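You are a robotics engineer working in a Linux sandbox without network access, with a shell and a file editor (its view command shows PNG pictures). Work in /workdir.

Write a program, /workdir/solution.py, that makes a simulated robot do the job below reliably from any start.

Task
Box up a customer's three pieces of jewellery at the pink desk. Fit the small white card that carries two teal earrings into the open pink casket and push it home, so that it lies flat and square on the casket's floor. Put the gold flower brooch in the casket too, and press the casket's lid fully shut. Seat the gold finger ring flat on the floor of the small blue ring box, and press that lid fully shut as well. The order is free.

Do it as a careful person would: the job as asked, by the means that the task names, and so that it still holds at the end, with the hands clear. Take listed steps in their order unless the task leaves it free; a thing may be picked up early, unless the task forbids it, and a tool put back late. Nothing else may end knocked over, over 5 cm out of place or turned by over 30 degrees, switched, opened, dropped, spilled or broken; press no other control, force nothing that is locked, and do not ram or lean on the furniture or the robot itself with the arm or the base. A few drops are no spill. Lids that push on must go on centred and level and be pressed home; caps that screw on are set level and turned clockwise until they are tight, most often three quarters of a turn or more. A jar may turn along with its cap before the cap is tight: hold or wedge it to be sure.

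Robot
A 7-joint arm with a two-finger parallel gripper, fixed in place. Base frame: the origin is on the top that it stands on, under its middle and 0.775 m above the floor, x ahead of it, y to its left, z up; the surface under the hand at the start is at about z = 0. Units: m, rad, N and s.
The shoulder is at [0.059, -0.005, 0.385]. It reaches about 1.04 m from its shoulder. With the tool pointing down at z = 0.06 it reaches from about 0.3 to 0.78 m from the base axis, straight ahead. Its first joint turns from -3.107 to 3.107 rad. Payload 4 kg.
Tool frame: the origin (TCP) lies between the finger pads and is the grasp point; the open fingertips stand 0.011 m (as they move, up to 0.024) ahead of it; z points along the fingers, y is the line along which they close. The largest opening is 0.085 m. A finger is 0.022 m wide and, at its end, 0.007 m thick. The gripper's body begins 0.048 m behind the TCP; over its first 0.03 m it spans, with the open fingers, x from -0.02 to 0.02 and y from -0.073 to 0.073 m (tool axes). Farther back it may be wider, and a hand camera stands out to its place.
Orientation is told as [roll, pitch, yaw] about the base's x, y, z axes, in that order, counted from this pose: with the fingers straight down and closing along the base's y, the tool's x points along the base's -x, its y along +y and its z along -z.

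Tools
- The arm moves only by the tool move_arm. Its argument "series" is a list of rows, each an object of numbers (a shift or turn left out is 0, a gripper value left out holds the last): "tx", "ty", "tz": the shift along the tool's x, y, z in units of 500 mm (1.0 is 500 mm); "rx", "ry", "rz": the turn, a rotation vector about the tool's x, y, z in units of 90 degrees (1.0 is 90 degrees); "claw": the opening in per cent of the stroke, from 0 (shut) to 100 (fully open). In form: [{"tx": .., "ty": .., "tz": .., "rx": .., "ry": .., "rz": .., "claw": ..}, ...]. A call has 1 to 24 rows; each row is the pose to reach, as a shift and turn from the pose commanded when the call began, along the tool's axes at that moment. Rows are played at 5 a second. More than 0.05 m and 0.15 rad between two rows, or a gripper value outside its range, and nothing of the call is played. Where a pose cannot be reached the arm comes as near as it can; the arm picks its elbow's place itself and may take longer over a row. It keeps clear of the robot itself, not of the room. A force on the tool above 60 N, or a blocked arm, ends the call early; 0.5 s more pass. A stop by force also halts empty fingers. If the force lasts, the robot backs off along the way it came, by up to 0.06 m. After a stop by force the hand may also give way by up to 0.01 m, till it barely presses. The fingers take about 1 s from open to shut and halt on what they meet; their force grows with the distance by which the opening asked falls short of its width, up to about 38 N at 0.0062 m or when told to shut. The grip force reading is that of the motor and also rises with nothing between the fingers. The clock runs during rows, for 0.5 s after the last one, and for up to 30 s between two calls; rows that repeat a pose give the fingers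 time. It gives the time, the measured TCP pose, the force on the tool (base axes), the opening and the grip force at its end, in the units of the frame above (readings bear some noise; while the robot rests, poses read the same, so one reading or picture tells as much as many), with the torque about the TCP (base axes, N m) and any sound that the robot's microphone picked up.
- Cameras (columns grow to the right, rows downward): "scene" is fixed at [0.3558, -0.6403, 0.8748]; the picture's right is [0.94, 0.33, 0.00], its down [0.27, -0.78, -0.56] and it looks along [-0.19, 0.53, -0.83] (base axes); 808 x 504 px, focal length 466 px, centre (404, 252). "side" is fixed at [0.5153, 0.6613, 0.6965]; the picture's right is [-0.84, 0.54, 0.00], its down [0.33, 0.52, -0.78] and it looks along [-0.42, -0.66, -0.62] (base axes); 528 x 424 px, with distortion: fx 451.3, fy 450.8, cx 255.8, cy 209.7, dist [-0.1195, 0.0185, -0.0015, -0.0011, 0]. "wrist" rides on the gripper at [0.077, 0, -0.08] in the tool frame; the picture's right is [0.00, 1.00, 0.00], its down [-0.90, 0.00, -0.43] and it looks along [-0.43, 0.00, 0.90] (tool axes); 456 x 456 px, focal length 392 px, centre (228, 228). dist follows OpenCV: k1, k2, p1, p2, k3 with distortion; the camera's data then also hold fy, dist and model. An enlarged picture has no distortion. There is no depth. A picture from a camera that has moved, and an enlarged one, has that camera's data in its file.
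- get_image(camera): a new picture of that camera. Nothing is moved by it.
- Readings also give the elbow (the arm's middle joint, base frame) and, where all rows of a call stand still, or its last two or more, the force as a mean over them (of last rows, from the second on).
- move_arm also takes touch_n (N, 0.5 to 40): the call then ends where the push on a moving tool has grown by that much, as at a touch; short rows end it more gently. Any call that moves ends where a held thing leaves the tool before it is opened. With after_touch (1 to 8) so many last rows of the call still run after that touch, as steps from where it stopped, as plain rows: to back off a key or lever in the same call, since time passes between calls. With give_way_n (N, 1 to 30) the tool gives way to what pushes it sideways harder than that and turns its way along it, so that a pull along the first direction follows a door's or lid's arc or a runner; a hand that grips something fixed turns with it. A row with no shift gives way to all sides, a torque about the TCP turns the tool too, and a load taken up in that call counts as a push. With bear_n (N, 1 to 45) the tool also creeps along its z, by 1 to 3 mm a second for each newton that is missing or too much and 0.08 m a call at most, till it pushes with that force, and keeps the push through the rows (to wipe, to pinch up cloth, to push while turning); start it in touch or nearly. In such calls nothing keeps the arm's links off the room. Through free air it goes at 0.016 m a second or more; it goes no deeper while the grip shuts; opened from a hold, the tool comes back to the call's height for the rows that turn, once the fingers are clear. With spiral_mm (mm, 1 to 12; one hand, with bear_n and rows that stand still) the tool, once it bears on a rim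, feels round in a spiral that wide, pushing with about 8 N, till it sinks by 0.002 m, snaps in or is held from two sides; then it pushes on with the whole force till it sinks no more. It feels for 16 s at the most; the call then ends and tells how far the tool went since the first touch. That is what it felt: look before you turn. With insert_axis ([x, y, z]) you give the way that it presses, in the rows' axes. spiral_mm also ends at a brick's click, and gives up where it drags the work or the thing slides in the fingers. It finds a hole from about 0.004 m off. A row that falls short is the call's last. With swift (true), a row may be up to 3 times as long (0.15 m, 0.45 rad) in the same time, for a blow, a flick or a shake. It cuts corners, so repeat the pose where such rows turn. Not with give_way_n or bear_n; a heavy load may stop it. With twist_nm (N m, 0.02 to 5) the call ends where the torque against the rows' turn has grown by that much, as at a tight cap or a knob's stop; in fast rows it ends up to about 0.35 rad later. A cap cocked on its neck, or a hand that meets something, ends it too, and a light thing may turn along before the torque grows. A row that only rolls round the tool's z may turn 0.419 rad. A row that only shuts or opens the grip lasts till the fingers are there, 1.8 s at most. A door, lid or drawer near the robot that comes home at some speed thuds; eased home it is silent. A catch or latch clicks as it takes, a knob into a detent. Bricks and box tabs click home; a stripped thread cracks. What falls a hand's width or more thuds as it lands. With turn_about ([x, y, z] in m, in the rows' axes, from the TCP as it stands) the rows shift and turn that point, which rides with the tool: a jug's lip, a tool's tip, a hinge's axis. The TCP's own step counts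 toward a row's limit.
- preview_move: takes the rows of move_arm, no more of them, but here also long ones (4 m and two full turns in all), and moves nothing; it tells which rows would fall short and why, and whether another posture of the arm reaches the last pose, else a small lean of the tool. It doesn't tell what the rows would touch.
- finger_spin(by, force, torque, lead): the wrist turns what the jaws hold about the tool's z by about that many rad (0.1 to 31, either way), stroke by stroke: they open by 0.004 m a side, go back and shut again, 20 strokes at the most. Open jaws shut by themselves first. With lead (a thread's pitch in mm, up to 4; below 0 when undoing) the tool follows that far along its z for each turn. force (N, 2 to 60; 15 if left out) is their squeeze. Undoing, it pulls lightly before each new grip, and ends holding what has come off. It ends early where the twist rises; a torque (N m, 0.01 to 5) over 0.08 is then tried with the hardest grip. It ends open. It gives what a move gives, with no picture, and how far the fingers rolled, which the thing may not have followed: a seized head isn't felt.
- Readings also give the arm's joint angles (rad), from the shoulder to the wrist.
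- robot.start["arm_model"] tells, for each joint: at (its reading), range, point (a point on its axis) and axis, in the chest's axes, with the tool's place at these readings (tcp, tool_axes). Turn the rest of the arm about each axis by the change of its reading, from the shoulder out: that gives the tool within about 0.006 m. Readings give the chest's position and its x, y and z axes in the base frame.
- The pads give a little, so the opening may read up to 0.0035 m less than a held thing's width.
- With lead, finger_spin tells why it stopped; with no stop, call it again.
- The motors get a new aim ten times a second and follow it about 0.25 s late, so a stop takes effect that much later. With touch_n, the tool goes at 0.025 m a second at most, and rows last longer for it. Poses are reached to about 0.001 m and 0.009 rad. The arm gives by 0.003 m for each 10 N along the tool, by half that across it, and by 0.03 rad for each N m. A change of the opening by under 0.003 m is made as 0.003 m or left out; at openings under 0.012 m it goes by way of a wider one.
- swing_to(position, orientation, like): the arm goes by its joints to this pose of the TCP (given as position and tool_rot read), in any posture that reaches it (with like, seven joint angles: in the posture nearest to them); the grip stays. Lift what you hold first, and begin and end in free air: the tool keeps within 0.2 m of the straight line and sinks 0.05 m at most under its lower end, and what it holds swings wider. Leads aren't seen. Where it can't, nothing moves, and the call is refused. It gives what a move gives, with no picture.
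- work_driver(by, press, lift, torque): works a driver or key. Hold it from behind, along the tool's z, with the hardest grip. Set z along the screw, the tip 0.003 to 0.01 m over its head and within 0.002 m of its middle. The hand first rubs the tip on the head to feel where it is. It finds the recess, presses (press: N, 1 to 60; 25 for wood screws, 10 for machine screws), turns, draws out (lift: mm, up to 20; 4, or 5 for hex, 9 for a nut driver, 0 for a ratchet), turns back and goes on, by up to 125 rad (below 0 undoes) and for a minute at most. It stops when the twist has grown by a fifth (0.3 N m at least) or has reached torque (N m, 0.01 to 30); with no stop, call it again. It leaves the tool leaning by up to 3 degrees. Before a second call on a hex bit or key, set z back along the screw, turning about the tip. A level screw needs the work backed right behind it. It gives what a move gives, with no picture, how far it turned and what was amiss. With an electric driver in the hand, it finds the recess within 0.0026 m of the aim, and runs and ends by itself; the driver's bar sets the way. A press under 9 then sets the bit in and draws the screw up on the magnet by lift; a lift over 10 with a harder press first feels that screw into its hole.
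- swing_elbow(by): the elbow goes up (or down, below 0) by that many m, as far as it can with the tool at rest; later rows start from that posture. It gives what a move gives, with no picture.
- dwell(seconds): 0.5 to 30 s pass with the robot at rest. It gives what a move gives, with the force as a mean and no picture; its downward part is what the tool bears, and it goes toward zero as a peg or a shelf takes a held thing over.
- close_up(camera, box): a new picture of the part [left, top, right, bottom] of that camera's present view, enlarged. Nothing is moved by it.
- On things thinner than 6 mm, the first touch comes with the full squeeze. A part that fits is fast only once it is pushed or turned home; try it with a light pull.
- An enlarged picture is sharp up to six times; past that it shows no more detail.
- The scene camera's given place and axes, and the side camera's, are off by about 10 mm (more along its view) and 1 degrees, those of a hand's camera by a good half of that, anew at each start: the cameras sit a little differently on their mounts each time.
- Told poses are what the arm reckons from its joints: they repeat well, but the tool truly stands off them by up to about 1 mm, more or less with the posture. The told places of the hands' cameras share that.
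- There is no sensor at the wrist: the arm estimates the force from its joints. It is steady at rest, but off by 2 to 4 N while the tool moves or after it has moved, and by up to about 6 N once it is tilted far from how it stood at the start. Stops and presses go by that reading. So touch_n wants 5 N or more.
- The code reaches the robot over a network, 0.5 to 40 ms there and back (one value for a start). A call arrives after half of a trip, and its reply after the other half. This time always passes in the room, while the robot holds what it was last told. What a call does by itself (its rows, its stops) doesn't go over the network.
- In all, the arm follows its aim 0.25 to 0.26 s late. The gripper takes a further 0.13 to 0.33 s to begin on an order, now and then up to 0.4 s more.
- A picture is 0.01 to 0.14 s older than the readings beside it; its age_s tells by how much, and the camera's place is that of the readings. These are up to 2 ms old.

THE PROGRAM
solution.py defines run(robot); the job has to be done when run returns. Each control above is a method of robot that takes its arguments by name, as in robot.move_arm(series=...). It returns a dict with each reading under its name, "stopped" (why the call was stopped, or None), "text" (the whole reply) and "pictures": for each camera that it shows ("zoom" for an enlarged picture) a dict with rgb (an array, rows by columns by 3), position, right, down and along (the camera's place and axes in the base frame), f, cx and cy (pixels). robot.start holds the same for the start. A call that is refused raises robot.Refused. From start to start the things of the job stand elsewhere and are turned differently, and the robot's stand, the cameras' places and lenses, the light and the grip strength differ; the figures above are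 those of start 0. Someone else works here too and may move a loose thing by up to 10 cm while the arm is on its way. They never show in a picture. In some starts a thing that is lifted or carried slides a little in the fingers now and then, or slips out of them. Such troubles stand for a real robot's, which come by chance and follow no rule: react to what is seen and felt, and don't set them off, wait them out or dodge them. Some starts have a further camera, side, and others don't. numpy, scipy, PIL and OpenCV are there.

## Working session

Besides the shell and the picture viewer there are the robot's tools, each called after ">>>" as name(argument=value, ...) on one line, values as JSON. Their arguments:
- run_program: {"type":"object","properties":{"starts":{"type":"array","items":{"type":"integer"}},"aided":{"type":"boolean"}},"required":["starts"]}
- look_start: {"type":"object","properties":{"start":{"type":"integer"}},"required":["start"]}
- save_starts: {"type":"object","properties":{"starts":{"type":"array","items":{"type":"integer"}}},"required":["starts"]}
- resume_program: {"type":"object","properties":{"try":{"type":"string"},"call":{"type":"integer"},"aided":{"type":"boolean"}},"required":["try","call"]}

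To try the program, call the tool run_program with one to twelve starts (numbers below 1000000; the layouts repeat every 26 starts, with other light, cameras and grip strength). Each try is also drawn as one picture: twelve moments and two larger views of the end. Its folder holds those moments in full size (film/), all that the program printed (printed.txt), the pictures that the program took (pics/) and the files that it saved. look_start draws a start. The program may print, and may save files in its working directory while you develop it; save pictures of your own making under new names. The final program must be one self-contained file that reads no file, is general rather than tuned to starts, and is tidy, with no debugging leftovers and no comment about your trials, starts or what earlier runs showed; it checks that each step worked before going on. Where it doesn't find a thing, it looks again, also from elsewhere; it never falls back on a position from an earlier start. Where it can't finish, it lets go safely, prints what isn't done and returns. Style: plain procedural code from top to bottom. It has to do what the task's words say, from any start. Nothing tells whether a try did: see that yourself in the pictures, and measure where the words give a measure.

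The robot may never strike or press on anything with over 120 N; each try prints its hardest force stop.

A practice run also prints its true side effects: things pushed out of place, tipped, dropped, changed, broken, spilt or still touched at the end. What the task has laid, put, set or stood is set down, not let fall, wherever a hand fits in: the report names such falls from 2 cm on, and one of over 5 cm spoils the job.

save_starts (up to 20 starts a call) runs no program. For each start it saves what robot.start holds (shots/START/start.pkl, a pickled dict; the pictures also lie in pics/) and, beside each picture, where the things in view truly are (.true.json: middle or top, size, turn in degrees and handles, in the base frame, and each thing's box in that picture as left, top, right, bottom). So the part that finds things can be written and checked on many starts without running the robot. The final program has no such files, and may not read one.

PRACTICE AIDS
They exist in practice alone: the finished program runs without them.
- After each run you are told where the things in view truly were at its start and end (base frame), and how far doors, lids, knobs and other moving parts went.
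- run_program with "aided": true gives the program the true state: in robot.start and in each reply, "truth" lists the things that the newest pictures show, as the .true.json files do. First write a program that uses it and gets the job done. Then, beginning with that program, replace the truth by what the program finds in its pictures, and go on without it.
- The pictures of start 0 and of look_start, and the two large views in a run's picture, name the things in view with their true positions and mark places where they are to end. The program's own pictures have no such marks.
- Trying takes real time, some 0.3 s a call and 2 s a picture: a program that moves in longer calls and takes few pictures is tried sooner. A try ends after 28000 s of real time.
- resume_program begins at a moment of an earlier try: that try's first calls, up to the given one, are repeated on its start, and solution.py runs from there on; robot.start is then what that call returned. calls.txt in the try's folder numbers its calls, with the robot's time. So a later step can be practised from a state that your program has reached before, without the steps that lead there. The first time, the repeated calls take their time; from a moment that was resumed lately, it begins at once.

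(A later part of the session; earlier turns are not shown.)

View /workdir/v/a.png

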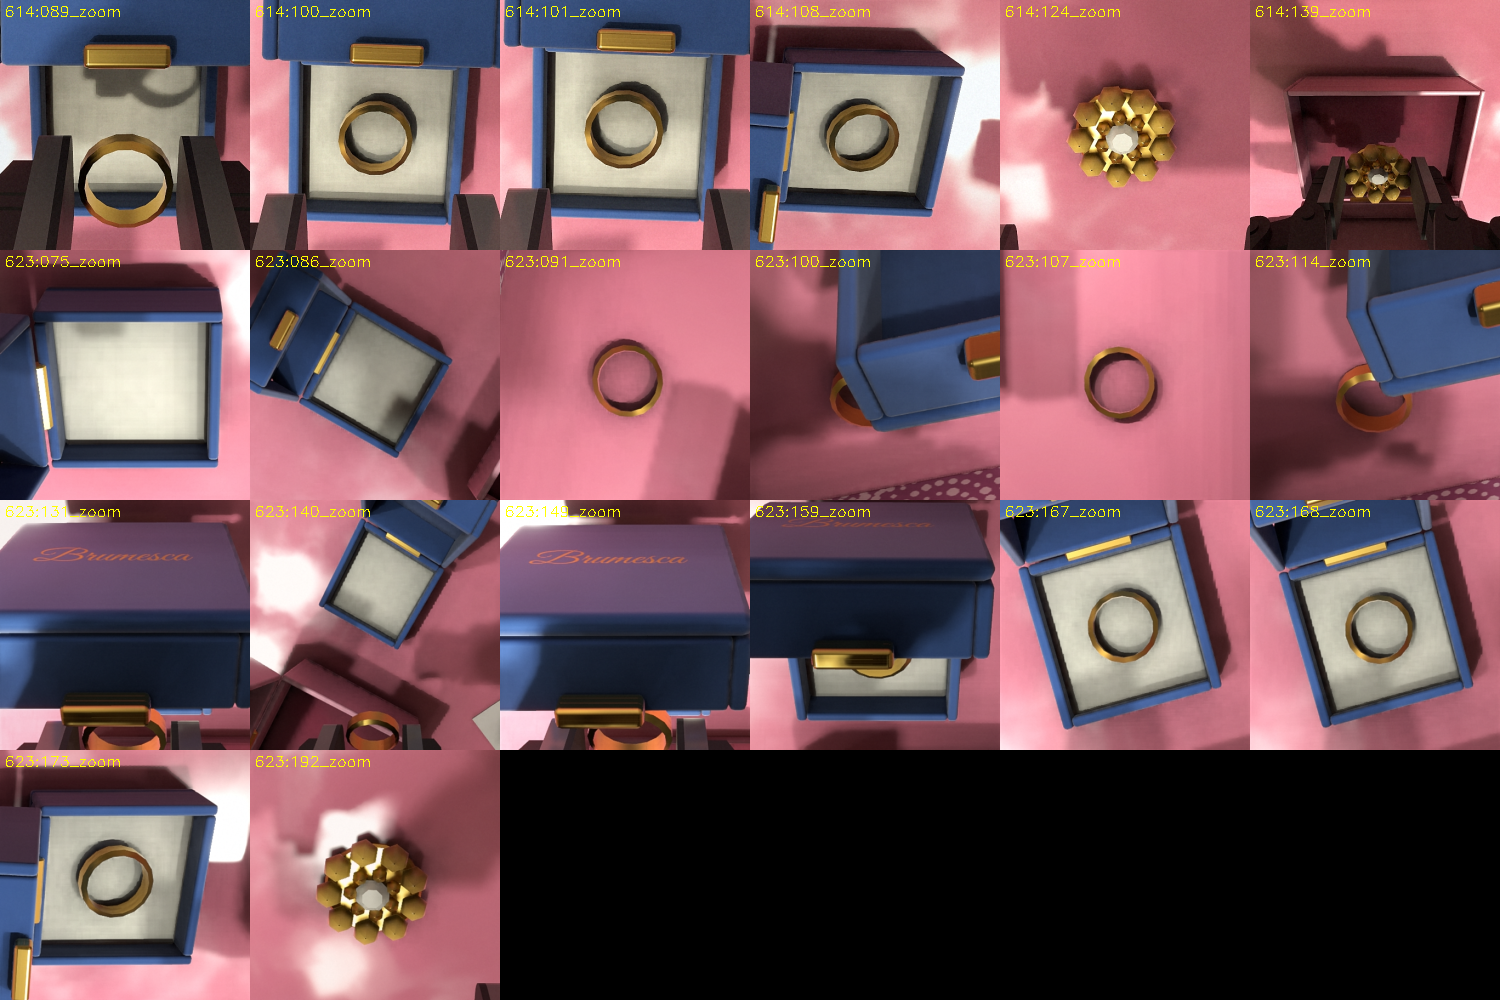

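>>> run_program(starts=[624,625,70311,81562,92847,130578,251903,364129,478840,590266,713475,902118])

```text
start 624: the program ran to its end; ended at 292 s after 212 calls; force stops 0; side effects: none; picture: runs/053_start624/film.png
truly, at the start (base frame, m): drop earring card middle [0.207, -0.37, 0.005], turned 5.0 degrees; pink trinket casket top [0.283, -0.099, 0.024], turned -45.0 degrees; flower brooch middle [0.211, 0.271, 0.005], turned 106.0 degrees; pink trinket casket lid middle [0.327, -0.055, 0.078], turned to 100.0 degrees (shut 0.0, open 100.0); finger ring middle [0.306, -0.464, 0.003], turned -99.0 degrees; blue ring box top [0.403, -0.191, 0.012], turned -135.0 degrees; blue ring box lid middle [0.431, -0.219, 0.043], turned to 100.0 degrees (shut 0.0, open 100.0); rose picture tile middle [0.586, -0.229, 0.14], turned -127.0 degrees; wire bead necklace middle [0.667, -0.097, 0.163], turned -115.0 degrees; owl picture tile middle [0.509, -0.306, 0.14], turned -138.0 degrees; wire bead necklace middle [0.676, -0.077, 0.172], turned -115.0 degrees; hand gel cap middle [0.569, -0.11, 0.097], turned -135.0 degrees; wire bead necklace middle [0.643, -0.03, 0.163], turned 155.0 degrees; wire bead necklace middle [0.7, -0.026, 0.181], turned 65.0 degrees; wire bead necklace middle [0.733, -0.073, 0.172], turned -25.0 degrees; wire bead necklace middle [0.709, -0.006, 0.181], turned 65.0 degrees
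truly, at the end (base frame, m): drop earring card middle [0.289, -0.106, 0.029], turned -44.0 degrees; pink trinket casket top [0.282, -0.098, 0.024], turned -45.0 degrees; flower brooch middle [0.256, -0.072, 0.029], turned 22.0 degrees; pink trinket casket lid middle [0.282, -0.098, 0.057], turned to -0.0 degrees (shut 0.0, open 100.0); finger ring middle [0.403, -0.191, 0.015], turned -74.0 degrees; blue ring box top [0.404, -0.191, 0.012], turned -135.0 degrees; blue ring box lid middle [0.403, -0.191, 0.033], turned to -0.0 degrees (shut 0.0, open 100.0); trinket casket middle [0.282, -0.098, 0.02], turned -45.0 degrees; card terminal ok key middle [0.389, -0.031, 0.02], slid to -0.0 (shut 0.0, open 0.003); ring box middle [0.404, -0.191, 0.01], turned -135.0 degrees; card terminal middle [0.442, -0.046, 0.021], turned -127.0 degrees; marker cap middle [0.497, 0.114, 0.164], turned -135.0 degrees; size marker middle [0.411, 0.05, 0.009], turned -85.0 degrees; owl picture tile middle [0.509, -0.306, 0.14], turned -138.0 degrees; hand gel cap middle [0.569, -0.11, 0.097], turned -135.0 degrees; size marker middle [0.455, 0.026, 0.009], turned -115.0 degrees
truly, parts that move: pink trinket casket lid turns from 0 (shut) to 100 (open) degrees: 100 at the start, -0 to 100 on the way, -0 at the end; blue ring box lid turns from 0 (shut) to 100 (open) degrees: 100 at the start, -0 to 100 on the way, -0 at the end; card terminal ok key slides from 0 (shut) to 3 (open) mm: -0 at the start, -0 to -0 on the way, -0 at the end; cash register seven key slides from 0 (shut) to 3 (open) mm: -0 at the start, -0 to -0 on the way, -0 at the end; cash register four key slides from 0 (shut) to 3 (open) mm: -0 at the start, -0 to -0 on the way, -0 at the end; cash register eight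 key slides from 0 (shut) to 3 (open) mm: -0 at the start, -0 to -0 on the way, -0 at the end; cash register one key slides from 0 (shut) to 3 (open) mm: -0 at the start, -0 to -0 on the way, -0 at the end; cash register five key slides from 0 (shut) to 3 (open) mm: -0 at the start, -0 to -0 on the way, -0 at the end
pack: the fingers closed to 0 mm, which is not the brooch
All three pieces are packed and both lids are shut.

start 625: the program ran to its end; ended at 305 s after 218 calls; force stops 0; side effects: none; picture: runs/053_start625/film.png
truly, at the start (base frame, m): drop earring card middle [-0.051, -0.179, 0.005], turned 20.0 degrees; pink trinket casket top [0.13, -0.27, 0.024], turned -90.0 degrees; flower brooch middle [0.285, -0.185, 0.005], turned -177.0 degrees; pink trinket casket lid middle [0.193, -0.27, 0.078], turned to 100.0 degrees (shut 0.0, open 100.0); finger ring middle [0.023, -0.313, 0.003], turned 166.0 degrees; blue ring box top [0.15, -0.42, 0.012], turned 180.0 degrees; blue ring box lid middle [0.15, -0.46, 0.043], turned to 100.0 degrees (shut 0.0, open 100.0); owl picture tile middle [0.143, -0.576, 0.14], turned 177.0 degrees; church picture tile middle [0.033, -0.576, 0.14], turned -178.0 degrees; cash register seven key middle [0.089, -0.66, 0.155], slid to -0.0 (shut 0.0, open 0.003); rose picture tile middle [0.253, -0.576, 0.14], turned -172.0 degrees; lace box lid middle [0.132, -0.564, 0.082], turned -178.0 degrees; cash register four key middle [0.047, -0.66, 0.142], slid to -0.0 (shut 0.0, open 0.003); cash register eight key middle [0.089, -0.701, 0.155], slid to -0.0 (shut 0.0, open 0.003); cash register five key middle [0.047, -0.701, 0.142], slid to -0.0 (shut 0.0, open 0.003); cash register one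 key middle [0.005, -0.66, 0.129], slid to -0.0 (shut 0.0, open 0.003)
truly, at the end (base frame, m): drop earring card middle [0.129, -0.28, 0.029], turned -91.0 degrees; pink trinket casket top [0.13, -0.269, 0.024], turned -90.0 degrees; flower brooch middle [0.127, -0.233, 0.029], turned -23.0 degrees; pink trinket casket lid middle [0.13, -0.269, 0.057], turned to -0.0 degrees (shut 0.0, open 100.0); finger ring middle [0.151, -0.419, 0.015], turned -178.0 degrees; blue ring box top [0.15, -0.421, 0.012], turned -179.0 degrees; blue ring box lid middle [0.15, -0.421, 0.033], turned to -0.0 degrees (shut 0.0, open 100.0); trinket casket middle [0.13, -0.269, 0.02], turned -90.0 degrees; card terminal ok key middle [0.253, -0.297, 0.02], slid to -0.0 (shut 0.0, open 0.003); ring box middle [0.15, -0.421, 0.01], turned -179.0 degrees; card terminal middle [0.28, -0.345, 0.021], turned -172.0 degrees; marker cap middle [0.432, -0.271, 0.164], turned 180.0 degrees; size marker middle [0.326, -0.256, 0.009], turned -130.0 degrees; owl picture tile middle [0.143, -0.576, 0.14], turned 177.0 degrees; hand gel cap middle [0.324, -0.48, 0.097], turned 180.0 degrees; size marker middle [0.34, -0.303, 0.009], turned -160.0 degrees
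truly, parts that move: pink trinket casket lid turns from 0 (shut) to 100 (open) degrees: 100 at the start, -0 to 100 on the way, -0 at the end; blue ring box lid turns from 0 (shut) to 100 (open) degrees: 100 at the start, -0 to 100 on the way, -0 at the end; cash register seven key slides from 0 (shut) to 3 (open) mm: -0 at the start, -0 to -0 on the way, -0 at the end; cash register four key slides from 0 (shut) to 3 (open) mm: -0 at the start, -0 to -0 on the way, -0 at the end; cash register eight key slides from 0 (shut) to 3 (open) mm: -0 at the start, -0 to -0 on the way, -0 at the end; cash register five key slides from 0 (shut) to 3 (open) mm: -0 at the start, -0 to -0 on the way, -0 at the end; cash register one key slides from 0 (shut) to 3 (open) mm: -0 at the start, -0 to -0 on the way, -0 at the end; card terminal ok key slides from 0 (shut) to 3 (open) mm: -0 at the start, -0 to -0 on the way, -0 at the end
pack: the fingers closed to 0 mm, which is not the brooch
All three pieces are packed and both lids are shut.

start 70311: the program ran to its end; ended at 277 s after 194 calls; force stops 0; side effects: none; picture: runs/053_start70311/film.png
truly, at the start (base frame, m): drop earring card middle [0.023, -0.336, 0.005], turned -94.0 degrees; pink trinket casket top [0.13, -0.27, 0.024], turned -90.0 degrees; flower brooch middle [0.214, 0.046, 0.005], turned 0.0 degrees; pink trinket casket lid middle [0.193, -0.27, 0.078], turned to 100.0 degrees (shut 0.0, open 100.0); finger ring middle [0.037, -0.259, 0.003], turned 18.0 degrees; blue ring box top [0.15, -0.42, 0.012], turned 180.0 degrees; blue ring box lid middle [0.15, -0.46, 0.043], turned to 100.0 degrees (shut 0.0, open 100.0); marker cap middle [0.432, -0.271, 0.164], turned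 180.0 degrees; pompom pen middle [0.467, -0.251, 0.103], turned 180.0 degrees; wire bead necklace middle [0.433, -0.476, 0.163], turned 110.0 degrees; pencil middle [0.46, -0.285, 0.079], turned 180.0 degrees; marker pen middle [0.432, -0.271, 0.087], turned 180.0 degrees; wire bead necklace middle [0.497, -0.506, 0.181], turned 20.0 degrees; wire bead necklace middle [0.476, -0.514, 0.181], turned 20.0 degrees; wire bead necklace middle [0.423, -0.533, 0.172], turned -160.0 degrees; pen pot middle [0.452, -0.263, 0.055], turned 180.0 degrees
truly, at the end (base frame, m): drop earring card middle [0.13, -0.279, 0.029], turned -90.0 degrees; pink trinket casket top [0.13, -0.268, 0.024], turned -90.0 degrees; flower brooch middle [0.132, -0.232, 0.029], turned -158.0 degrees; pink trinket casket lid middle [0.13, -0.268, 0.057], turned to -0.0 degrees (shut 0.0, open 100.0); finger ring middle [0.148, -0.42, 0.015], turned -59.0 degrees; blue ring box top [0.149, -0.421, 0.012], turned -180.0 degrees; blue ring box lid middle [0.149, -0.42, 0.033], turned to -0.0 degrees (shut 0.0, open 100.0); trinket casket middle [0.13, -0.268, 0.02], turned -90.0 degrees; card terminal ok key middle [0.253, -0.297, 0.02], slid to -0.0 (shut 0.0, open 0.003); ring box middle [0.149, -0.421, 0.01], turned -180.0 degrees; card terminal middle [0.28, -0.345, 0.021], turned -172.0 degrees; marker cap middle [0.432, -0.271, 0.164], turned 180.0 degrees; size marker middle [0.326, -0.256, 0.009], turned -130.0 degrees; owl picture tile middle [0.143, -0.576, 0.14], turned 177.0 degrees; hand gel cap middle [0.324, -0.48, 0.097], turned 180.0 degrees; size marker middle [0.34, -0.303, 0.009], turned -160.0 degrees
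truly, parts that move: pink trinket casket lid turns from 0 (shut) to 100 (open) degrees: 100 at the start, -0 to 100 on the way, -0 at the end; blue ring box lid turns from 0 (shut) to 100 (open) degrees: 100 at the start, -0 to 100 on the way, -0 at the end; card terminal ok key slides from 0 (shut) to 3 (open) mm: -0 at the start, -0 to -0 on the way, -0 at the end; cash register seven key slides from 0 (shut) to 3 (open) mm: -0 at the start, -0 to -0 on the way, -0 at the end; cash register four key slides from 0 (shut) to 3 (open) mm: -0 at the start, -0 to -0 on the way, -0 at the end; cash register eight key slides from 0 (shut) to 3 (open) mm: -0 at the start, -0 to -0 on the way, -0 at the end; cash register five key slides from 0 (shut) to 3 (open) mm: -0 at the start, -0 to -0 on the way, -0 at the end; cash register two key slides from 0 (shut) to 3 (open) mm: -0 at the start, -0 to -0 on the way, -0 at the end
All three pieces are packed and both lids are shut.

start 81562: the program ran to its end; ended at 269 s after 190 calls; force stops 0; side effects: none; picture: runs/053_start81562/film.png
truly, at the start (base frame, m): drop earring card middle [0.207, -0.37, 0.005], turned 5.0 degrees; pink trinket casket top [0.283, -0.099, 0.024], turned -45.0 degrees; flower brooch middle [0.211, 0.271, 0.005], turned 106.0 degrees; pink trinket casket lid middle [0.327, -0.055, 0.078], turned to 100.0 degrees (shut 0.0, open 100.0); finger ring middle [0.306, -0.464, 0.003], turned -99.0 degrees; blue ring box top [0.403, -0.191, 0.012], turned -135.0 degrees; blue ring box lid middle [0.431, -0.219, 0.043], turned to 100.0 degrees (shut 0.0, open 100.0); marker cap middle [0.497, 0.114, 0.164], turned -135.0 degrees; pompom pen middle [0.508, 0.153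, 0.103], turned -135.0 degrees; pencil middle [0.527, 0.124, 0.079], turned -135.0 degrees; marker pen middle [0.497, 0.114, 0.087], turned -135.0 degrees; pen pot middle [0.506, 0.134, 0.055], turned -135.0 degrees; wire bead necklace middle [0.643, -0.03, 0.163], turned 155.0 degrees; lattice basket middle [0.424, 0.194, 0.061], turned -135.0 degrees; nail varnish middle [0.473, 0.217, 0.04], turned -133.0 degrees; nail varnish middle [0.449, 0.193, 0.04], turned -135.0 degrees
truly, at the end (base frame, m): drop earring card middle [0.29, -0.108, 0.029], turned -45.0 degrees; pink trinket casket top [0.283, -0.099, 0.024], turned -45.0 degrees; flower brooch middle [0.261, -0.074, 0.029], turned 23.0 degrees; pink trinket casket lid middle [0.283, -0.099, 0.057], turned to -0.0 degrees (shut 0.0, open 100.0); finger ring middle [0.404, -0.191, 0.015], turned -75.0 degrees; blue ring box top [0.403, -0.191, 0.012], turned -135.0 degrees; blue ring box lid middle [0.403, -0.191, 0.033], turned to -0.0 degrees (shut 0.0, open 100.0); trinket casket middle [0.283, -0.099, 0.02], turned -45.0 degrees; card terminal ok key middle [0.389, -0.031, 0.02], slid to -0.0 (shut 0.0, open 0.003); ring box middle [0.403, -0.191, 0.01], turned -135.0 degrees; card terminal middle [0.442, -0.046, 0.021], turned -127.0 degrees; marker cap middle [0.497, 0.114, 0.164], turned -135.0 degrees; owl picture tile middle [0.509, -0.306, 0.14], turned -138.0 degrees; size marker middle [0.411, 0.05, 0.009], turned -85.0 degrees; hand gel cap middle [0.569, -0.11, 0.097], turned -135.0 degrees; size marker middle [0.455, 0.026, 0.009], turned -115.0 degrees
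truly, parts that move: pink trinket casket lid turns from 0 (shut) to 100 (open) degrees: 100 at the start, -0 to 100 on the way, -0 at the end; blue ring box lid turns from 0 (shut) to 100 (open) degrees: 100 at the start, -0 to 100 on the way, -0 at the end; card terminal ok key slides from 0 (shut) to 3 (open) mm: -0 at the start, -0 to -0 on the way, -0 at the end; cash register seven key slides from 0 (shut) to 3 (open) mm: -0 at the start, -0 to -0 on the way, -0 at the end; cash register four key slides from 0 (shut) to 3 (open) mm: -0 at the start, -0 to -0 on the way, -0 at the end; cash register eight key slides from 0 (shut) to 3 (open) mm: -0 at the start, -0 to -0 on the way, -0 at the end; cash register one key slides from 0 (shut) to 3 (open) mm: -0 at the start, -0 to -0 on the way, -0 at the end; cash register two key slides from 0 (shut) to 3 (open) mm: -0 at the start, -0 to -0 on the way, -0 at the end
All three pieces are packed and both lids are shut.

start 92847: the program ran to its end; ended at 305 s after 220 calls; force stops 0; side effects: none; picture: runs/053_start92847/film.png
truly, at the start (base frame, m): drop earring card middle [-0.051, -0.179, 0.005], turned 20.0 degrees; pink trinket casket top [0.13, -0.27, 0.024], turned -90.0 degrees; flower brooch middle [0.285, -0.185, 0.005], turned -177.0 degrees; pink trinket casket lid middle [0.193, -0.27, 0.078], turned to 100.0 degrees (shut 0.0, open 100.0); finger ring middle [0.023, -0.313, 0.003], turned 166.0 degrees; blue ring box top [0.15, -0.42, 0.012], turned 180.0 degrees; blue ring box lid middle [0.15, -0.46, 0.043], turned to 100.0 degrees (shut 0.0, open 100.0); marker cap middle [0.432, -0.271, 0.164], turned 180.0 degrees; pompom pen middle [0.467, -0.251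, 0.103], turned 180.0 degrees; wire bead necklace middle [0.433, -0.476, 0.163], turned 110.0 degrees; wire bead necklace middle [0.497, -0.506, 0.181], turned 20.0 degrees; wire bead necklace middle [0.476, -0.514, 0.181], turned 20.0 degrees; pencil middle [0.46, -0.285, 0.079], turned 180.0 degrees; marker pen middle [0.432, -0.271, 0.087], turned 180.0 degrees; wire bead necklace middle [0.423, -0.533, 0.172], turned -160.0 degrees; pen pot middle [0.452, -0.263, 0.055], turned 180.0 degrees
truly, at the end (base frame, m): drop earring card middle [0.128, -0.279, 0.029], turned -90.0 degrees; pink trinket casket top [0.13, -0.268, 0.024], turned -90.0 degrees; flower brooch middle [0.13, -0.233, 0.029], turned -56.0 degrees; pink trinket casket lid middle [0.13, -0.268, 0.057], turned to -0.0 degrees (shut 0.0, open 100.0); finger ring middle [0.15, -0.422, 0.015], turned 179.0 degrees; blue ring box top [0.149, -0.421, 0.012], turned 180.0 degrees; blue ring box lid middle [0.149, -0.421, 0.033], turned to -0.0 degrees (shut 0.0, open 100.0); trinket casket middle [0.13, -0.268, 0.02], turned -90.0 degrees; card terminal ok key middle [0.253, -0.297, 0.02], slid to -0.0 (shut 0.0, open 0.003); ring box middle [0.149, -0.421, 0.01], turned 180.0 degrees; card terminal middle [0.28, -0.345, 0.021], turned -172.0 degrees; marker cap middle [0.432, -0.271, 0.164], turned 180.0 degrees; size marker middle [0.326, -0.256, 0.009], turned -130.0 degrees; owl picture tile middle [0.143, -0.576, 0.14], turned 177.0 degrees; hand gel cap middle [0.324, -0.48, 0.097], turned 180.0 degrees; size marker middle [0.34, -0.303, 0.009], turned -160.0 degrees
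truly, parts that move: pink trinket casket lid turns from 0 (shut) to 100 (open) degrees: 100 at the start, -0 to 100 on the way, -0 at the end; blue ring box lid turns from 0 (shut) to 100 (open) degrees: 100 at the start, -0 to 100 on the way, -0 at the end; card terminal ok key slides from 0 (shut) to 3 (open) mm: -0 at the start, -0 to -0 on the way, -0 at the end; cash register seven key slides from 0 (shut) to 3 (open) mm: -0 at the start, -0 to -0 on the way, -0 at the end; cash register four key slides from 0 (shut) to 3 (open) mm: -0 at the start, -0 to -0 on the way, -0 at the end; cash register one key slides from 0 (shut) to 3 (open) mm: -0 at the start, -0 to -0 on the way, -0 at the end; cash register eight key slides from 0 (shut) to 3 (open) mm: -0 at the start, -0 to -0 on the way, -0 at the end; cash register five key slides from 0 (shut) to 3 (open) mm: -0 at the start, -0 to -0 on the way, -0 at the end
pack: the fingers closed to 0 mm, which is not the brooch
All three pieces are packed and both lids are shut.

start 130578: the program ran to its end; ended at 325 s after 230 calls; force stops 0; side effects: none; picture: runs/053_start130578/film.png
truly, at the start (base frame, m): drop earring card middle [0.021, -0.197, 0.005], turned 95.0 degrees; pink trinket casket top [0.13, -0.27, 0.024], turned -90.0 degrees; flower brooch middle [0.186, -0.157, 0.005], turned 92.0 degrees; pink trinket casket lid middle [0.193, -0.27, 0.078], turned to 100.0 degrees (shut 0.0, open 100.0); finger ring middle [0.03, -0.253, 0.003], turned 24.0 degrees; blue ring box top [0.15, -0.42, 0.012], turned 180.0 degrees; blue ring box lid middle [0.15, -0.46, 0.043], turned to 100.0 degrees (shut 0.0, open 100.0); church picture tile middle [0.033, -0.576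, 0.14], turned -178.0 degrees; owl picture tile middle [0.143, -0.576, 0.14], turned 177.0 degrees; cash register seven key middle [0.089, -0.659, 0.155], slid to -0.0 (shut 0.0, open 0.003); cash register four key middle [0.047, -0.66, 0.142], slid to -0.0 (shut 0.0, open 0.003); lace box lid middle [0.132, -0.564, 0.082], turned -178.0 degrees; cash register one key middle [0.005, -0.66, 0.129], slid to -0.0 (shut 0.0, open 0.003); cash register eight key middle [0.089, -0.701, 0.155], slid to -0.0 (shut 0.0, open 0.003); cash register five key middle [0.047, -0.701, 0.142], slid to -0.0 (shut 0.0, open 0.003); rose picture tile middle [0.253, -0.576, 0.14], turned -172.0 degrees
truly, at the end (base frame, m): drop earring card middle [0.129, -0.281, 0.029], turned 89.0 degrees; pink trinket casket top [0.13, -0.269, 0.024], turned -90.0 degrees; flower brooch middle [0.132, -0.233, 0.029], turned -112.0 degrees; pink trinket casket lid middle [0.13, -0.269, 0.057], turned to -0.0 degrees (shut 0.0, open 100.0); finger ring middle [0.15, -0.42, 0.015], turned -59.0 degrees; blue ring box top [0.149, -0.42, 0.012], turned 180.0 degrees; blue ring box lid middle [0.149, -0.42, 0.033], turned to -0.0 degrees (shut 0.0, open 100.0); trinket casket middle [0.13, -0.269, 0.02], turned -90.0 degrees; card terminal ok key middle [0.253, -0.297, 0.02], slid to -0.0 (shut 0.0, open 0.003); ring box middle [0.149, -0.42, 0.01], turned 180.0 degrees; card terminal middle [0.28, -0.345, 0.021], turned -172.0 degrees; marker cap middle [0.432, -0.271, 0.164], turned -180.0 degrees; size marker middle [0.326, -0.256, 0.009], turned -130.0 degrees; owl picture tile middle [0.143, -0.576, 0.14], turned 177.0 degrees; hand gel cap middle [0.324, -0.48, 0.097], turned 180.0 degrees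; size marker middle [0.34, -0.303, 0.009], turned -160.0 degrees
truly, parts that move: pink trinket casket lid turns from 0 (shut) to 100 (open) degrees: 100 at the start, -0 to 100 on the way, -0 at the end; blue ring box lid turns from 0 (shut) to 100 (open) degrees: 100 at the start, -0 to 100 on the way, -0 at the end; cash register seven key slides from 0 (shut) to 3 (open) mm: -0 at the start, -0 to -0 on the way, -0 at the end; cash register four key slides from 0 (shut) to 3 (open) mm: -0 at the start, -0 to -0 on the way, -0 at the end; cash register one key slides from 0 (shut) to 3 (open) mm: -0 at the start, -0 to -0 on the way, -0 at the end; cash register eight key slides from 0 (shut) to 3 (open) mm: -0 at the start, -0 to -0 on the way, -0 at the end; cash register five key slides from 0 (shut) to 3 (open) mm: -0 at the start, -0 to -0 on the way, -0 at the end; card terminal ok key slides from 0 (shut) to 3 (open) mm: -0 at the start, -0 to -0 on the way, -0 at the end
pack: the arm would not come all the way down
All three pieces are packed and both lids are shut.

start 251903: the program ran to its end; ended at 253 s after 192 calls; force stops 0; side effects: none; picture: runs/053_start251903/film.png
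truly, at the start (base frame, m): drop earring card middle [-0.001, -0.259, 0.005], turned 126.0 degrees; pink trinket casket top [0.13, -0.27, 0.024], turned -90.0 degrees; flower brooch middle [0.296, -0.197, 0.005], turned -148.0 degrees; pink trinket casket lid middle [0.193, -0.27, 0.078], turned to 100.0 degrees (shut 0.0, open 100.0); finger ring middle [0.155, -0.368, 0.003], turned 48.0 degrees; blue ring box top [0.15, -0.42, 0.012], turned 180.0 degrees; blue ring box lid middle [0.15, -0.46, 0.043], turned to 100.0 degrees (shut 0.0, open 100.0); marker cap middle [0.432, -0.271, 0.164], turned 180.0 degrees; pompom pen middle [0.467, -0.251, 0.103], turned 180.0 degrees; pencil middle [0.46, -0.285, 0.079], turned 180.0 degrees; marker pen middle [0.432, -0.271, 0.087], turned 180.0 degrees; wire bead necklace middle [0.433, -0.476, 0.163], turned 110.0 degrees; pen pot middle [0.452, -0.263, 0.055], turned 180.0 degrees; wire bead necklace middle [0.497, -0.506, 0.181], turned 20.0 degrees; wire bead necklace middle [0.476, -0.514, 0.181], turned 20.0 degrees; wire bead necklace middle [0.423, -0.533, 0.172], turned -160.0 degrees
truly, at the end (base frame, m): drop earring card middle [0.129, -0.281, 0.029], turned 89.0 degrees; pink trinket casket top [0.13, -0.269, 0.024], turned -90.0 degrees; flower brooch middle [0.128, -0.234, 0.029], turned 158.0 degrees; pink trinket casket lid middle [0.13, -0.269, 0.057], turned to -0.0 degrees (shut 0.0, open 100.0); finger ring middle [0.15, -0.418, 0.015], turned 40.0 degrees; blue ring box top [0.15, -0.421, 0.012], turned -180.0 degrees; blue ring box lid middle [0.15, -0.42, 0.033], turned to -0.0 degrees (shut 0.0, open 100.0); trinket casket middle [0.13, -0.269, 0.02], turned -90.0 degrees; card terminal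 ok key middle [0.253, -0.297, 0.02], slid to -0.0 (shut 0.0, open 0.003); ring box middle [0.15, -0.421, 0.01], turned -180.0 degrees; card terminal middle [0.28, -0.345, 0.021], turned -172.0 degrees; marker cap middle [0.432, -0.271, 0.164], turned 180.0 degrees; size marker middle [0.326, -0.256, 0.009], turned -130.0 degrees; owl picture tile middle [0.143, -0.576, 0.14], turned 177.0 degrees; hand gel cap middle [0.324, -0.48, 0.097], turned 180.0 degrees; size marker middle [0.34, -0.303, 0.009], turned -160.0 degrees
truly, parts that move: pink trinket casket lid turns from 0 (shut) to 100 (open) degrees: 100 at the start, -0 to 100 on the way, -0 at the end; blue ring box lid turns from 0 (shut) to 100 (open) degrees: 100 at the start, -0 to 100 on the way, -0 at the end; card terminal ok key slides from 0 (shut) to 3 (open) mm: -0 at the start, -0 to -0 on the way, -0 at the end; cash register seven key slides from 0 (shut) to 3 (open) mm: -0 at the start, -0 to -0 on the way, -0 at the end; cash register four key slides from 0 (shut) to 3 (open) mm: -0 at the start, -0 to -0 on the way, -0 at the end; cash register one key slides from 0 (shut) to 3 (open) mm: -0 at the start, -0 to -0 on the way, -0 at the end; cash register eight key slides from 0 (shut) to 3 (open) mm: -0 at the start, -0 to -0 on the way, -0 at the end; cash register five key slides from 0 (shut) to 3 (open) mm: -0 at the start, -0 to -0 on the way, -0 at the end
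All three pieces are packed and both lids are shut.

start 364129: the program ran to its end; ended at 311 s after 226 calls; force stops 0; side effects: none; picture: runs/053_start364129/film.png
truly, at the start (base frame, m): drop earring card middle [0.265, -0.237, 0.005], turned 113.0 degrees; pink trinket casket top [0.283, -0.099, 0.024], turned -45.0 degrees; flower brooch middle [0.293, 0.243, 0.005], turned -130.0 degrees; pink trinket casket lid middle [0.327, -0.055, 0.078], turned to 100.0 degrees (shut 0.0, open 100.0); finger ring middle [0.417, -0.264, 0.003], turned 176.0 degrees; blue ring box top [0.403, -0.191, 0.012], turned -135.0 degrees; blue ring box lid middle [0.431, -0.219, 0.043], turned to 100.0 degrees (shut 0.0, open 100.0); rose picture tile middle [0.586, -0.229, 0.14], turned -127.0 degrees; owl picture tile middle [0.509, -0.306, 0.14], turned -138.0 degrees; cash register seven key middle [0.53, -0.403, 0.155], slid to -0.0 (shut 0.0, open 0.003); lace box lid middle [0.492, -0.306, 0.082], turned -133.0 degrees; cash register eight key middle [0.559, -0.433, 0.155], slid to -0.0 (shut 0.0, open 0.003); wire bead necklace middle [0.667, -0.097, 0.163], turned -115.0 degrees; hand gel cap middle [0.569, -0.11, 0.097], turned -135.0 degrees; church picture tile middle [0.431, -0.384, 0.14], turned -133.0 degrees; cash register middle [0.617, -0.433, 0.108], turned -45.0 degrees
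truly, at the end (base frame, m): drop earring card middle [0.29, -0.106, 0.029], turned 135.0 degrees; pink trinket casket top [0.282, -0.097, 0.024], turned -45.0 degrees; flower brooch middle [0.259, -0.069, 0.029], turned 160.0 degrees; pink trinket casket lid middle [0.282, -0.098, 0.057], turned to -0.0 degrees (shut 0.0, open 100.0); finger ring middle [0.399, -0.187, 0.015], turned 12.0 degrees; blue ring box top [0.399, -0.187, 0.012], turned -134.0 degrees; blue ring box lid middle [0.399, -0.187, 0.033], turned to -0.0 degrees (shut 0.0, open 100.0); trinket casket middle [0.282, -0.097, 0.02], turned -45.0 degrees; card terminal ok key middle [0.389, -0.031, 0.02], slid to -0.0 (shut 0.0, open 0.003); ring box middle [0.399, -0.187, 0.01], turned -134.0 degrees; card terminal middle [0.442, -0.046, 0.021], turned -127.0 degrees; marker cap middle [0.497, 0.114, 0.164], turned -135.0 degrees; size marker middle [0.411, 0.05, 0.009], turned -85.0 degrees; owl picture tile middle [0.509, -0.306, 0.14], turned -138.0 degrees; hand gel cap middle [0.569, -0.11, 0.097], turned -135.0 degrees; size marker middle [0.455, 0.026, 0.009], turned -115.0 degrees
truly, parts that move: pink trinket casket lid turns from 0 (shut) to 100 (open) degrees: 100 at the start, -0 to 100 on the way, -0 at the end; blue ring box lid turns from 0 (shut) to 100 (open) degrees: 100 at the start, -0 to 100 on the way, -0 at the end; cash register seven key slides from 0 (shut) to 3 (open) mm: -0 at the start, -0 to -0 on the way, -0 at the end; cash register eight key slides from 0 (shut) to 3 (open) mm: -0 at the start, -0 to -0 on the way, -0 at the end; cash register four key slides from 0 (shut) to 3 (open) mm: -0 at the start, -0 to -0 on the way, -0 at the end; card terminal ok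 key slides from 0 (shut) to 3 (open) mm: -0 at the start, -0 to -0 on the way, -0 at the end; cash register two key slides from 0 (shut) to 3 (open) mm: -0 at the start, -0 to -0 on the way, -0 at the end; cash register five key slides from 0 (shut) to 3 (open) mm: -0 at the start, -0 to -0 on the way, -0 at the end
All three pieces are packed and both lids are shut.

start 478840: the program ran to its end; ended at 260 s after 184 calls; force stops 0; side effects: none; picture: runs/053_start478840/film.png
truly, at the start (base frame, m): drop earring card middle [0.148, -0.221, 0.005], turned 13.0 degrees; pink trinket casket top [0.283, -0.099, 0.024], turned -45.0 degrees; flower brooch middle [0.199, 0.022, 0.005], turned -87.0 degrees; pink trinket casket lid middle [0.327, -0.055, 0.078], turned to 100.0 degrees (shut 0.0, open 100.0); finger ring middle [0.169, -0.356, 0.003], turned -140.0 degrees; blue ring box top [0.403, -0.191, 0.012], turned -135.0 degrees; blue ring box lid middle [0.431, -0.219, 0.043], turned to 100.0 degrees (shut 0.0, open 100.0); church picture tile middle [0.431, -0.384, 0.14], turned -133.0 degrees; cash register one key middle [0.47, -0.463, 0.129], slid to -0.0 (shut 0.0, open 0.003); cash register four key middle [0.5, -0.433, 0.142], slid to -0.0 (shut 0.0, open 0.003); owl picture tile middle [0.509, -0.306, 0.14], turned -138.0 degrees; cash register seven key middle [0.53, -0.403, 0.155], slid to -0.0 (shut 0.0, open 0.003); cash register two key middle [0.5, -0.492, 0.129], slid to -0.0 (shut 0.0, open 0.003); lace box lid middle [0.492, -0.306, 0.082], turned -133.0 degrees; cash register five key middle [0.529, -0.462, 0.142], slid to -0.0 (shut 0.0, open 0.003); cash register eight key middle [0.559, -0.433, 0.155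], slid to -0.0 (shut 0.0, open 0.003)
truly, at the end (base frame, m): drop earring card middle [0.291, -0.108, 0.029], turned -45.0 degrees; pink trinket casket top [0.283, -0.099, 0.024], turned -45.0 degrees; flower brooch middle [0.258, -0.075, 0.029], turned 141.0 degrees; pink trinket casket lid middle [0.283, -0.099, 0.057], turned to -0.0 degrees (shut 0.0, open 100.0); finger ring middle [0.404, -0.191, 0.015], turned -93.0 degrees; blue ring box top [0.403, -0.19, 0.012], turned -135.0 degrees; blue ring box lid middle [0.403, -0.19, 0.033], turned to -0.0 degrees (shut 0.0, open 100.0); trinket casket middle [0.283, -0.099, 0.02], turned -45.0 degrees; card terminal ok key middle [0.389, -0.031, 0.02], slid to -0.0 (shut 0.0, open 0.003); ring box middle [0.403, -0.19, 0.01], turned -135.0 degrees; card terminal middle [0.442, -0.046, 0.021], turned -127.0 degrees; marker cap middle [0.497, 0.114, 0.164], turned -135.0 degrees; owl picture tile middle [0.509, -0.306, 0.14], turned -138.0 degrees; size marker middle [0.411, 0.05, 0.009], turned -85.0 degrees; hand gel cap middle [0.569, -0.11, 0.097], turned -135.0 degrees; size marker middle [0.455, 0.026, 0.009], turned -115.0 degrees
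truly, parts that move: pink trinket casket lid turns from 0 (shut) to 100 (open) degrees: 100 at the start, -0 to 100 on the way, -0 at the end; blue ring box lid turns from 0 (shut) to 100 (open) degrees: 100 at the start, -0 to 100 on the way, -0 at the end; cash register one key slides from 0 (shut) to 3 (open) mm: -0 at the start, -0 to -0 on the way, -0 at the end; cash register four key slides from 0 (shut) to 3 (open) mm: -0 at the start, -0 to -0 on the way, -0 at the end; cash register seven key slides from 0 (shut) to 3 (open) mm: -0 at the start, -0 to -0 on the way, -0 at the end; cash register two key slides from 0 (shut) to 3 (open) mm: -0 at the start, -0 to -0 on the way, -0 at the end; cash register five key slides from 0 (shut) to 3 (open) mm: -0 at the start, -0 to -0 on the way, -0 at the end; cash register eight key slides from 0 (shut) to 3 (open) mm: -0 at the start, -0 to -0 on the way, -0 at the end
All three pieces are packed and both lids are shut.

start 590266: the program ran to its end; ended at 254 s after 181 calls; force stops 0; side effects: none; picture: runs/053_start590266/film.png
truly, at the start (base frame, m): drop earring card middle [0.226, -0.291, 0.005], turned -56.0 degrees; pink trinket casket top [0.283, -0.099, 0.024], turned -45.0 degrees; flower brooch middle [0.162, -0.011, 0.005], turned 111.0 degrees; pink trinket casket lid middle [0.327, -0.055, 0.078], turned to 100.0 degrees (shut 0.0, open 100.0); finger ring middle [0.153, -0.271, 0.003], turned 53.0 degrees; blue ring box top [0.403, -0.191, 0.012], turned -135.0 degrees; blue ring box lid middle [0.431, -0.219, 0.043], turned to 100.0 degrees (shut 0.0, open 100.0); rose picture tile middle [0.586, -0.229, 0.14], turned -127.0 degrees; wire bead necklace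 middle [0.667, -0.097, 0.163], turned -115.0 degrees; hand gel cap middle [0.569, -0.11, 0.097], turned -135.0 degrees; wire bead necklace middle [0.676, -0.077, 0.172], turned -115.0 degrees; owl picture tile middle [0.509, -0.306, 0.14], turned -138.0 degrees; wire bead necklace middle [0.643, -0.03, 0.163], turned 155.0 degrees; wire bead necklace middle [0.7, -0.026, 0.181], turned 65.0 degrees; wire bead necklace middle [0.733, -0.073, 0.172], turned -25.0 degrees; wire bead necklace middle [0.709, -0.006, 0.181], turned 65.0 degrees
truly, at the end (base frame, m): drop earring card middle [0.291, -0.109, 0.029], turned -45.0 degrees; pink trinket casket top [0.283, -0.099, 0.024], turned -45.0 degrees; flower brooch middle [0.257, -0.075, 0.029], turned -31.0 degrees; pink trinket casket lid middle [0.283, -0.099, 0.057], turned to -0.0 degrees (shut 0.0, open 100.0); finger ring middle [0.403, -0.191, 0.015], turned 105.0 degrees; blue ring box top [0.403, -0.191, 0.012], turned -135.0 degrees; blue ring box lid middle [0.403, -0.19, 0.033], turned to -0.0 degrees (shut 0.0, open 100.0); trinket casket middle [0.283, -0.099, 0.02], turned -45.0 degrees; card terminal ok key middle [0.389, -0.031, 0.02], slid to -0.0 (shut 0.0, open 0.003); ring box middle [0.403, -0.191, 0.01], turned -135.0 degrees; card terminal middle [0.442, -0.046, 0.021], turned -127.0 degrees; marker cap middle [0.497, 0.114, 0.164], turned -135.0 degrees; owl picture tile middle [0.509, -0.306, 0.14], turned -138.0 degrees; size marker middle [0.411, 0.05, 0.009], turned -85.0 degrees; hand gel cap middle [0.569, -0.11, 0.097], turned -135.0 degrees; size marker middle [0.455, 0.026, 0.009], turned -115.0 degrees
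truly, parts that move: pink trinket casket lid turns from 0 (shut) to 100 (open) degrees: 100 at the start, -0 to 100 on the way, -0 at the end; blue ring box lid turns from 0 (shut) to 100 (open) degrees: 100 at the start, -0 to 100 on the way, -0 at the end; card terminal ok key slides from 0 (shut) to 3 (open) mm: -0 at the start, -0 to -0 on the way, -0 at the end; cash register seven key slides from 0 (shut) to 3 (open) mm: -0 at the start, -0 to -0 on the way, -0 at the end; cash register four key slides from 0 (shut) to 3 (open) mm: -0 at the start, -0 to -0 on the way, -0 at the end; cash register eight key slides from 0 (shut) to 3 (open) mm: -0 at the start, -0 to -0 on the way, -0 at the end; cash register one key slides from 0 (shut) to 3 (open) mm: -0 at the start, -0 to -0 on the way, -0 at the end; cash register five key slides from 0 (shut) to 3 (open) mm: -0 at the start, -0 to -0 on the way, -0 at the end
All three pieces are packed and both lids are shut.

start 713475: the program ran to its end; ended at 272 s after 192 calls; force stops 0; side effects: none; picture: runs/053_start713475/film.png
truly, at the start (base frame, m): drop earring card middle [0.149, -0.3, 0.005], turned -163.0 degrees; pink trinket casket top [0.283, -0.099, 0.024], turned -45.0 degrees; flower brooch middle [0.356, 0.088, 0.005], turned -61.0 degrees; pink trinket casket lid middle [0.327, -0.055, 0.078], turned to 100.0 degrees (shut 0.0, open 100.0); finger ring middle [0.335, -0.467, 0.003], turned 56.0 degrees; blue ring box top [0.403, -0.191, 0.012], turned -135.0 degrees; blue ring box lid middle [0.431, -0.219, 0.043], turned to 100.0 degrees (shut 0.0, open 100.0); church picture tile middle [0.431, -0.384, 0.14], turned -133.0 degrees; cash register one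 key middle [0.47, -0.463, 0.129], slid to -0.0 (shut 0.0, open 0.003); cash register four key middle [0.5, -0.433, 0.142], slid to -0.0 (shut 0.0, open 0.003); cash register seven key middle [0.53, -0.403, 0.155], slid to -0.0 (shut 0.0, open 0.003); owl picture tile middle [0.509, -0.306, 0.14], turned -138.0 degrees; cash register two key middle [0.5, -0.492, 0.129], slid to -0.0 (shut 0.0, open 0.003); cash register five key middle [0.529, -0.462, 0.142], slid to -0.0 (shut 0.0, open 0.003); cash register eight key middle [0.559, -0.433, 0.155], slid to -0.0 (shut 0.0, open 0.003); lace box lid middle [0.492, -0.306, 0.082], turned -133.0 degrees
truly, at the end (base frame, m): drop earring card middle [0.29, -0.108, 0.029], turned 135.0 degrees; pink trinket casket top [0.282, -0.098, 0.024], turned -45.0 degrees; flower brooch middle [0.256, -0.074, 0.029], turned -111.0 degrees; pink trinket casket lid middle [0.282, -0.099, 0.057], turned to -0.0 degrees (shut 0.0, open 100.0); finger ring middle [0.403, -0.191, 0.015], turned 44.0 degrees; blue ring box top [0.403, -0.191, 0.012], turned -135.0 degrees; blue ring box lid middle [0.403, -0.191, 0.033], turned to -0.0 degrees (shut 0.0, open 100.0); trinket casket middle [0.282, -0.098, 0.02], turned -45.0 degrees; card terminal ok key middle [0.389, -0.031, 0.02], slid to -0.0 (shut 0.0, open 0.003); ring box middle [0.403, -0.191, 0.01], turned -135.0 degrees; card terminal middle [0.442, -0.046, 0.021], turned -127.0 degrees; marker cap middle [0.497, 0.114, 0.164], turned -135.0 degrees; owl picture tile middle [0.509, -0.306, 0.14], turned -138.0 degrees; size marker middle [0.411, 0.05, 0.009], turned -85.0 degrees; hand gel cap middle [0.569, -0.11, 0.097], turned -135.0 degrees; size marker middle [0.455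, 0.026, 0.009], turned -115.0 degrees
truly, parts that move: pink trinket casket lid turns from 0 (shut) to 100 (open) degrees: 100 at the start, -0 to 100 on the way, -0 at the end; blue ring box lid turns from 0 (shut) to 100 (open) degrees: 100 at the start, -0 to 100 on the way, -0 at the end; cash register one key slides from 0 (shut) to 3 (open) mm: -0 at the start, -0 to -0 on the way, -0 at the end; cash register four key slides from 0 (shut) to 3 (open) mm: -0 at the start, -0 to -0 on the way, -0 at the end; cash register seven key slides from 0 (shut) to 3 (open) mm: -0 at the start, -0 to -0 on the way, -0 at the end; cash register two key slides from 0 (shut) to 3 (open) mm: -0 at the start, -0 to -0 on the way, -0 at the end; cash register five key slides from 0 (shut) to 3 (open) mm: -0 at the start, -0 to -0 on the way, -0 at the end; cash register eight key slides from 0 (shut) to 3 (open) mm: -0 at the start, -0 to -0 on the way, -0 at the end
All three pieces are packed and both lids are shut.

start 902118: the program ran to its end; ended at 312 s after 227 calls; force stops 0; side effects: none; picture: runs/053_start902118/film.png
truly, at the start (base frame, m): drop earring card middle [0.005, -0.189, 0.005], turned -87.0 degrees; pink trinket casket top [0.13, -0.27, 0.024], turned -90.0 degrees; flower brooch middle [0.234, -0.117, 0.005], turned 170.0 degrees; pink trinket casket lid middle [0.193, -0.27, 0.078], turned to 100.0 degrees (shut 0.0, open 100.0); finger ring middle [0.018, -0.326, 0.003], turned -45.0 degrees; blue ring box top [0.15, -0.42, 0.012], turned 180.0 degrees; blue ring box lid middle [0.15, -0.46, 0.043], turned to 100.0 degrees (shut 0.0, open 100.0); marker cap middle [0.432, -0.271, 0.164], turned 180.0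 degrees; wire bead necklace middle [0.433, -0.476, 0.163], turned 110.0 degrees; pompom pen middle [0.467, -0.251, 0.103], turned 180.0 degrees; wire bead necklace middle [0.423, -0.533, 0.172], turned -160.0 degrees; wire bead necklace middle [0.476, -0.514, 0.181], turned 20.0 degrees; wire bead necklace middle [0.497, -0.506, 0.181], turned 20.0 degrees; wire bead necklace middle [0.403, -0.54, 0.163], turned -160.0 degrees; hand gel cap middle [0.324, -0.48, 0.097], turned 180.0 degrees; marker pen middle [0.432, -0.271, 0.087], turned 180.0 degrees
truly, at the end (base frame, m): drop earring card middle [0.131, -0.282, 0.029], turned -91.0 degrees; pink trinket casket top [0.13, -0.27, 0.024], turned -90.0 degrees; flower brooch middle [0.133, -0.234, 0.029], turned 67.0 degrees; pink trinket casket lid middle [0.13, -0.27, 0.057], turned to -0.0 degrees (shut 0.0, open 100.0); finger ring middle [0.15, -0.419, 0.015], turned -24.0 degrees; blue ring box top [0.15, -0.42, 0.012], turned -180.0 degrees; blue ring box lid middle [0.15, -0.42, 0.033], turned to -0.0 degrees (shut 0.0, open 100.0); trinket casket middle [0.13, -0.27, 0.02], turned -90.0 degrees; card terminal ok key middle [0.253, -0.297, 0.02], slid to -0.0 (shut 0.0, open 0.003); ring box middle [0.15, -0.42, 0.01], turned -180.0 degrees; card terminal middle [0.28, -0.345, 0.021], turned -172.0 degrees; marker cap middle [0.432, -0.271, 0.164], turned 180.0 degrees; size marker middle [0.326, -0.256, 0.009], turned -130.0 degrees; owl picture tile middle [0.143, -0.576, 0.14], turned 177.0 degrees; hand gel cap middle [0.324, -0.48, 0.097], turned 180.0 degrees; size marker middle [0.34, -0.303, 0.009], turned -160.0 degrees
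truly, parts that move: pink trinket casket lid turns from 0 (shut) to 100 (open) degrees: 100 at the start, -0 to 100 on the way, -0 at the end; blue ring box lid turns from 0 (shut) to 100 (open) degrees: 100 at the start, -0 to 100 on the way, -0 at the end; card terminal ok key slides from 0 (shut) to 3 (open) mm: -0 at the start, -0 to -0 on the way, -0 at the end; cash register seven key slides from 0 (shut) to 3 (open) mm: -0 at the start, -0 to -0 on the way, -0 at the end; cash register four key slides from 0 (shut) to 3 (open) mm: -0 at the start, -0 to -0 on the way, -0 at the end; cash register one key slides from 0 (shut) to 3 (open) mm: -0 at the start, -0 to -0 on the way, -0 at the end; pink desk middle drawer slides from 0 (shut) to 220 (open) mm: 0 at the start, 0 to 0 on the way, 0 at the end; pink desk upper left drawer slides from 0 (shut) to 220 (open) mm: 0 at the start, 0 to 0 on the way, 0 at the end
pack: the arm would not come all the way down
All three pieces are packed and both lids are shut.
```

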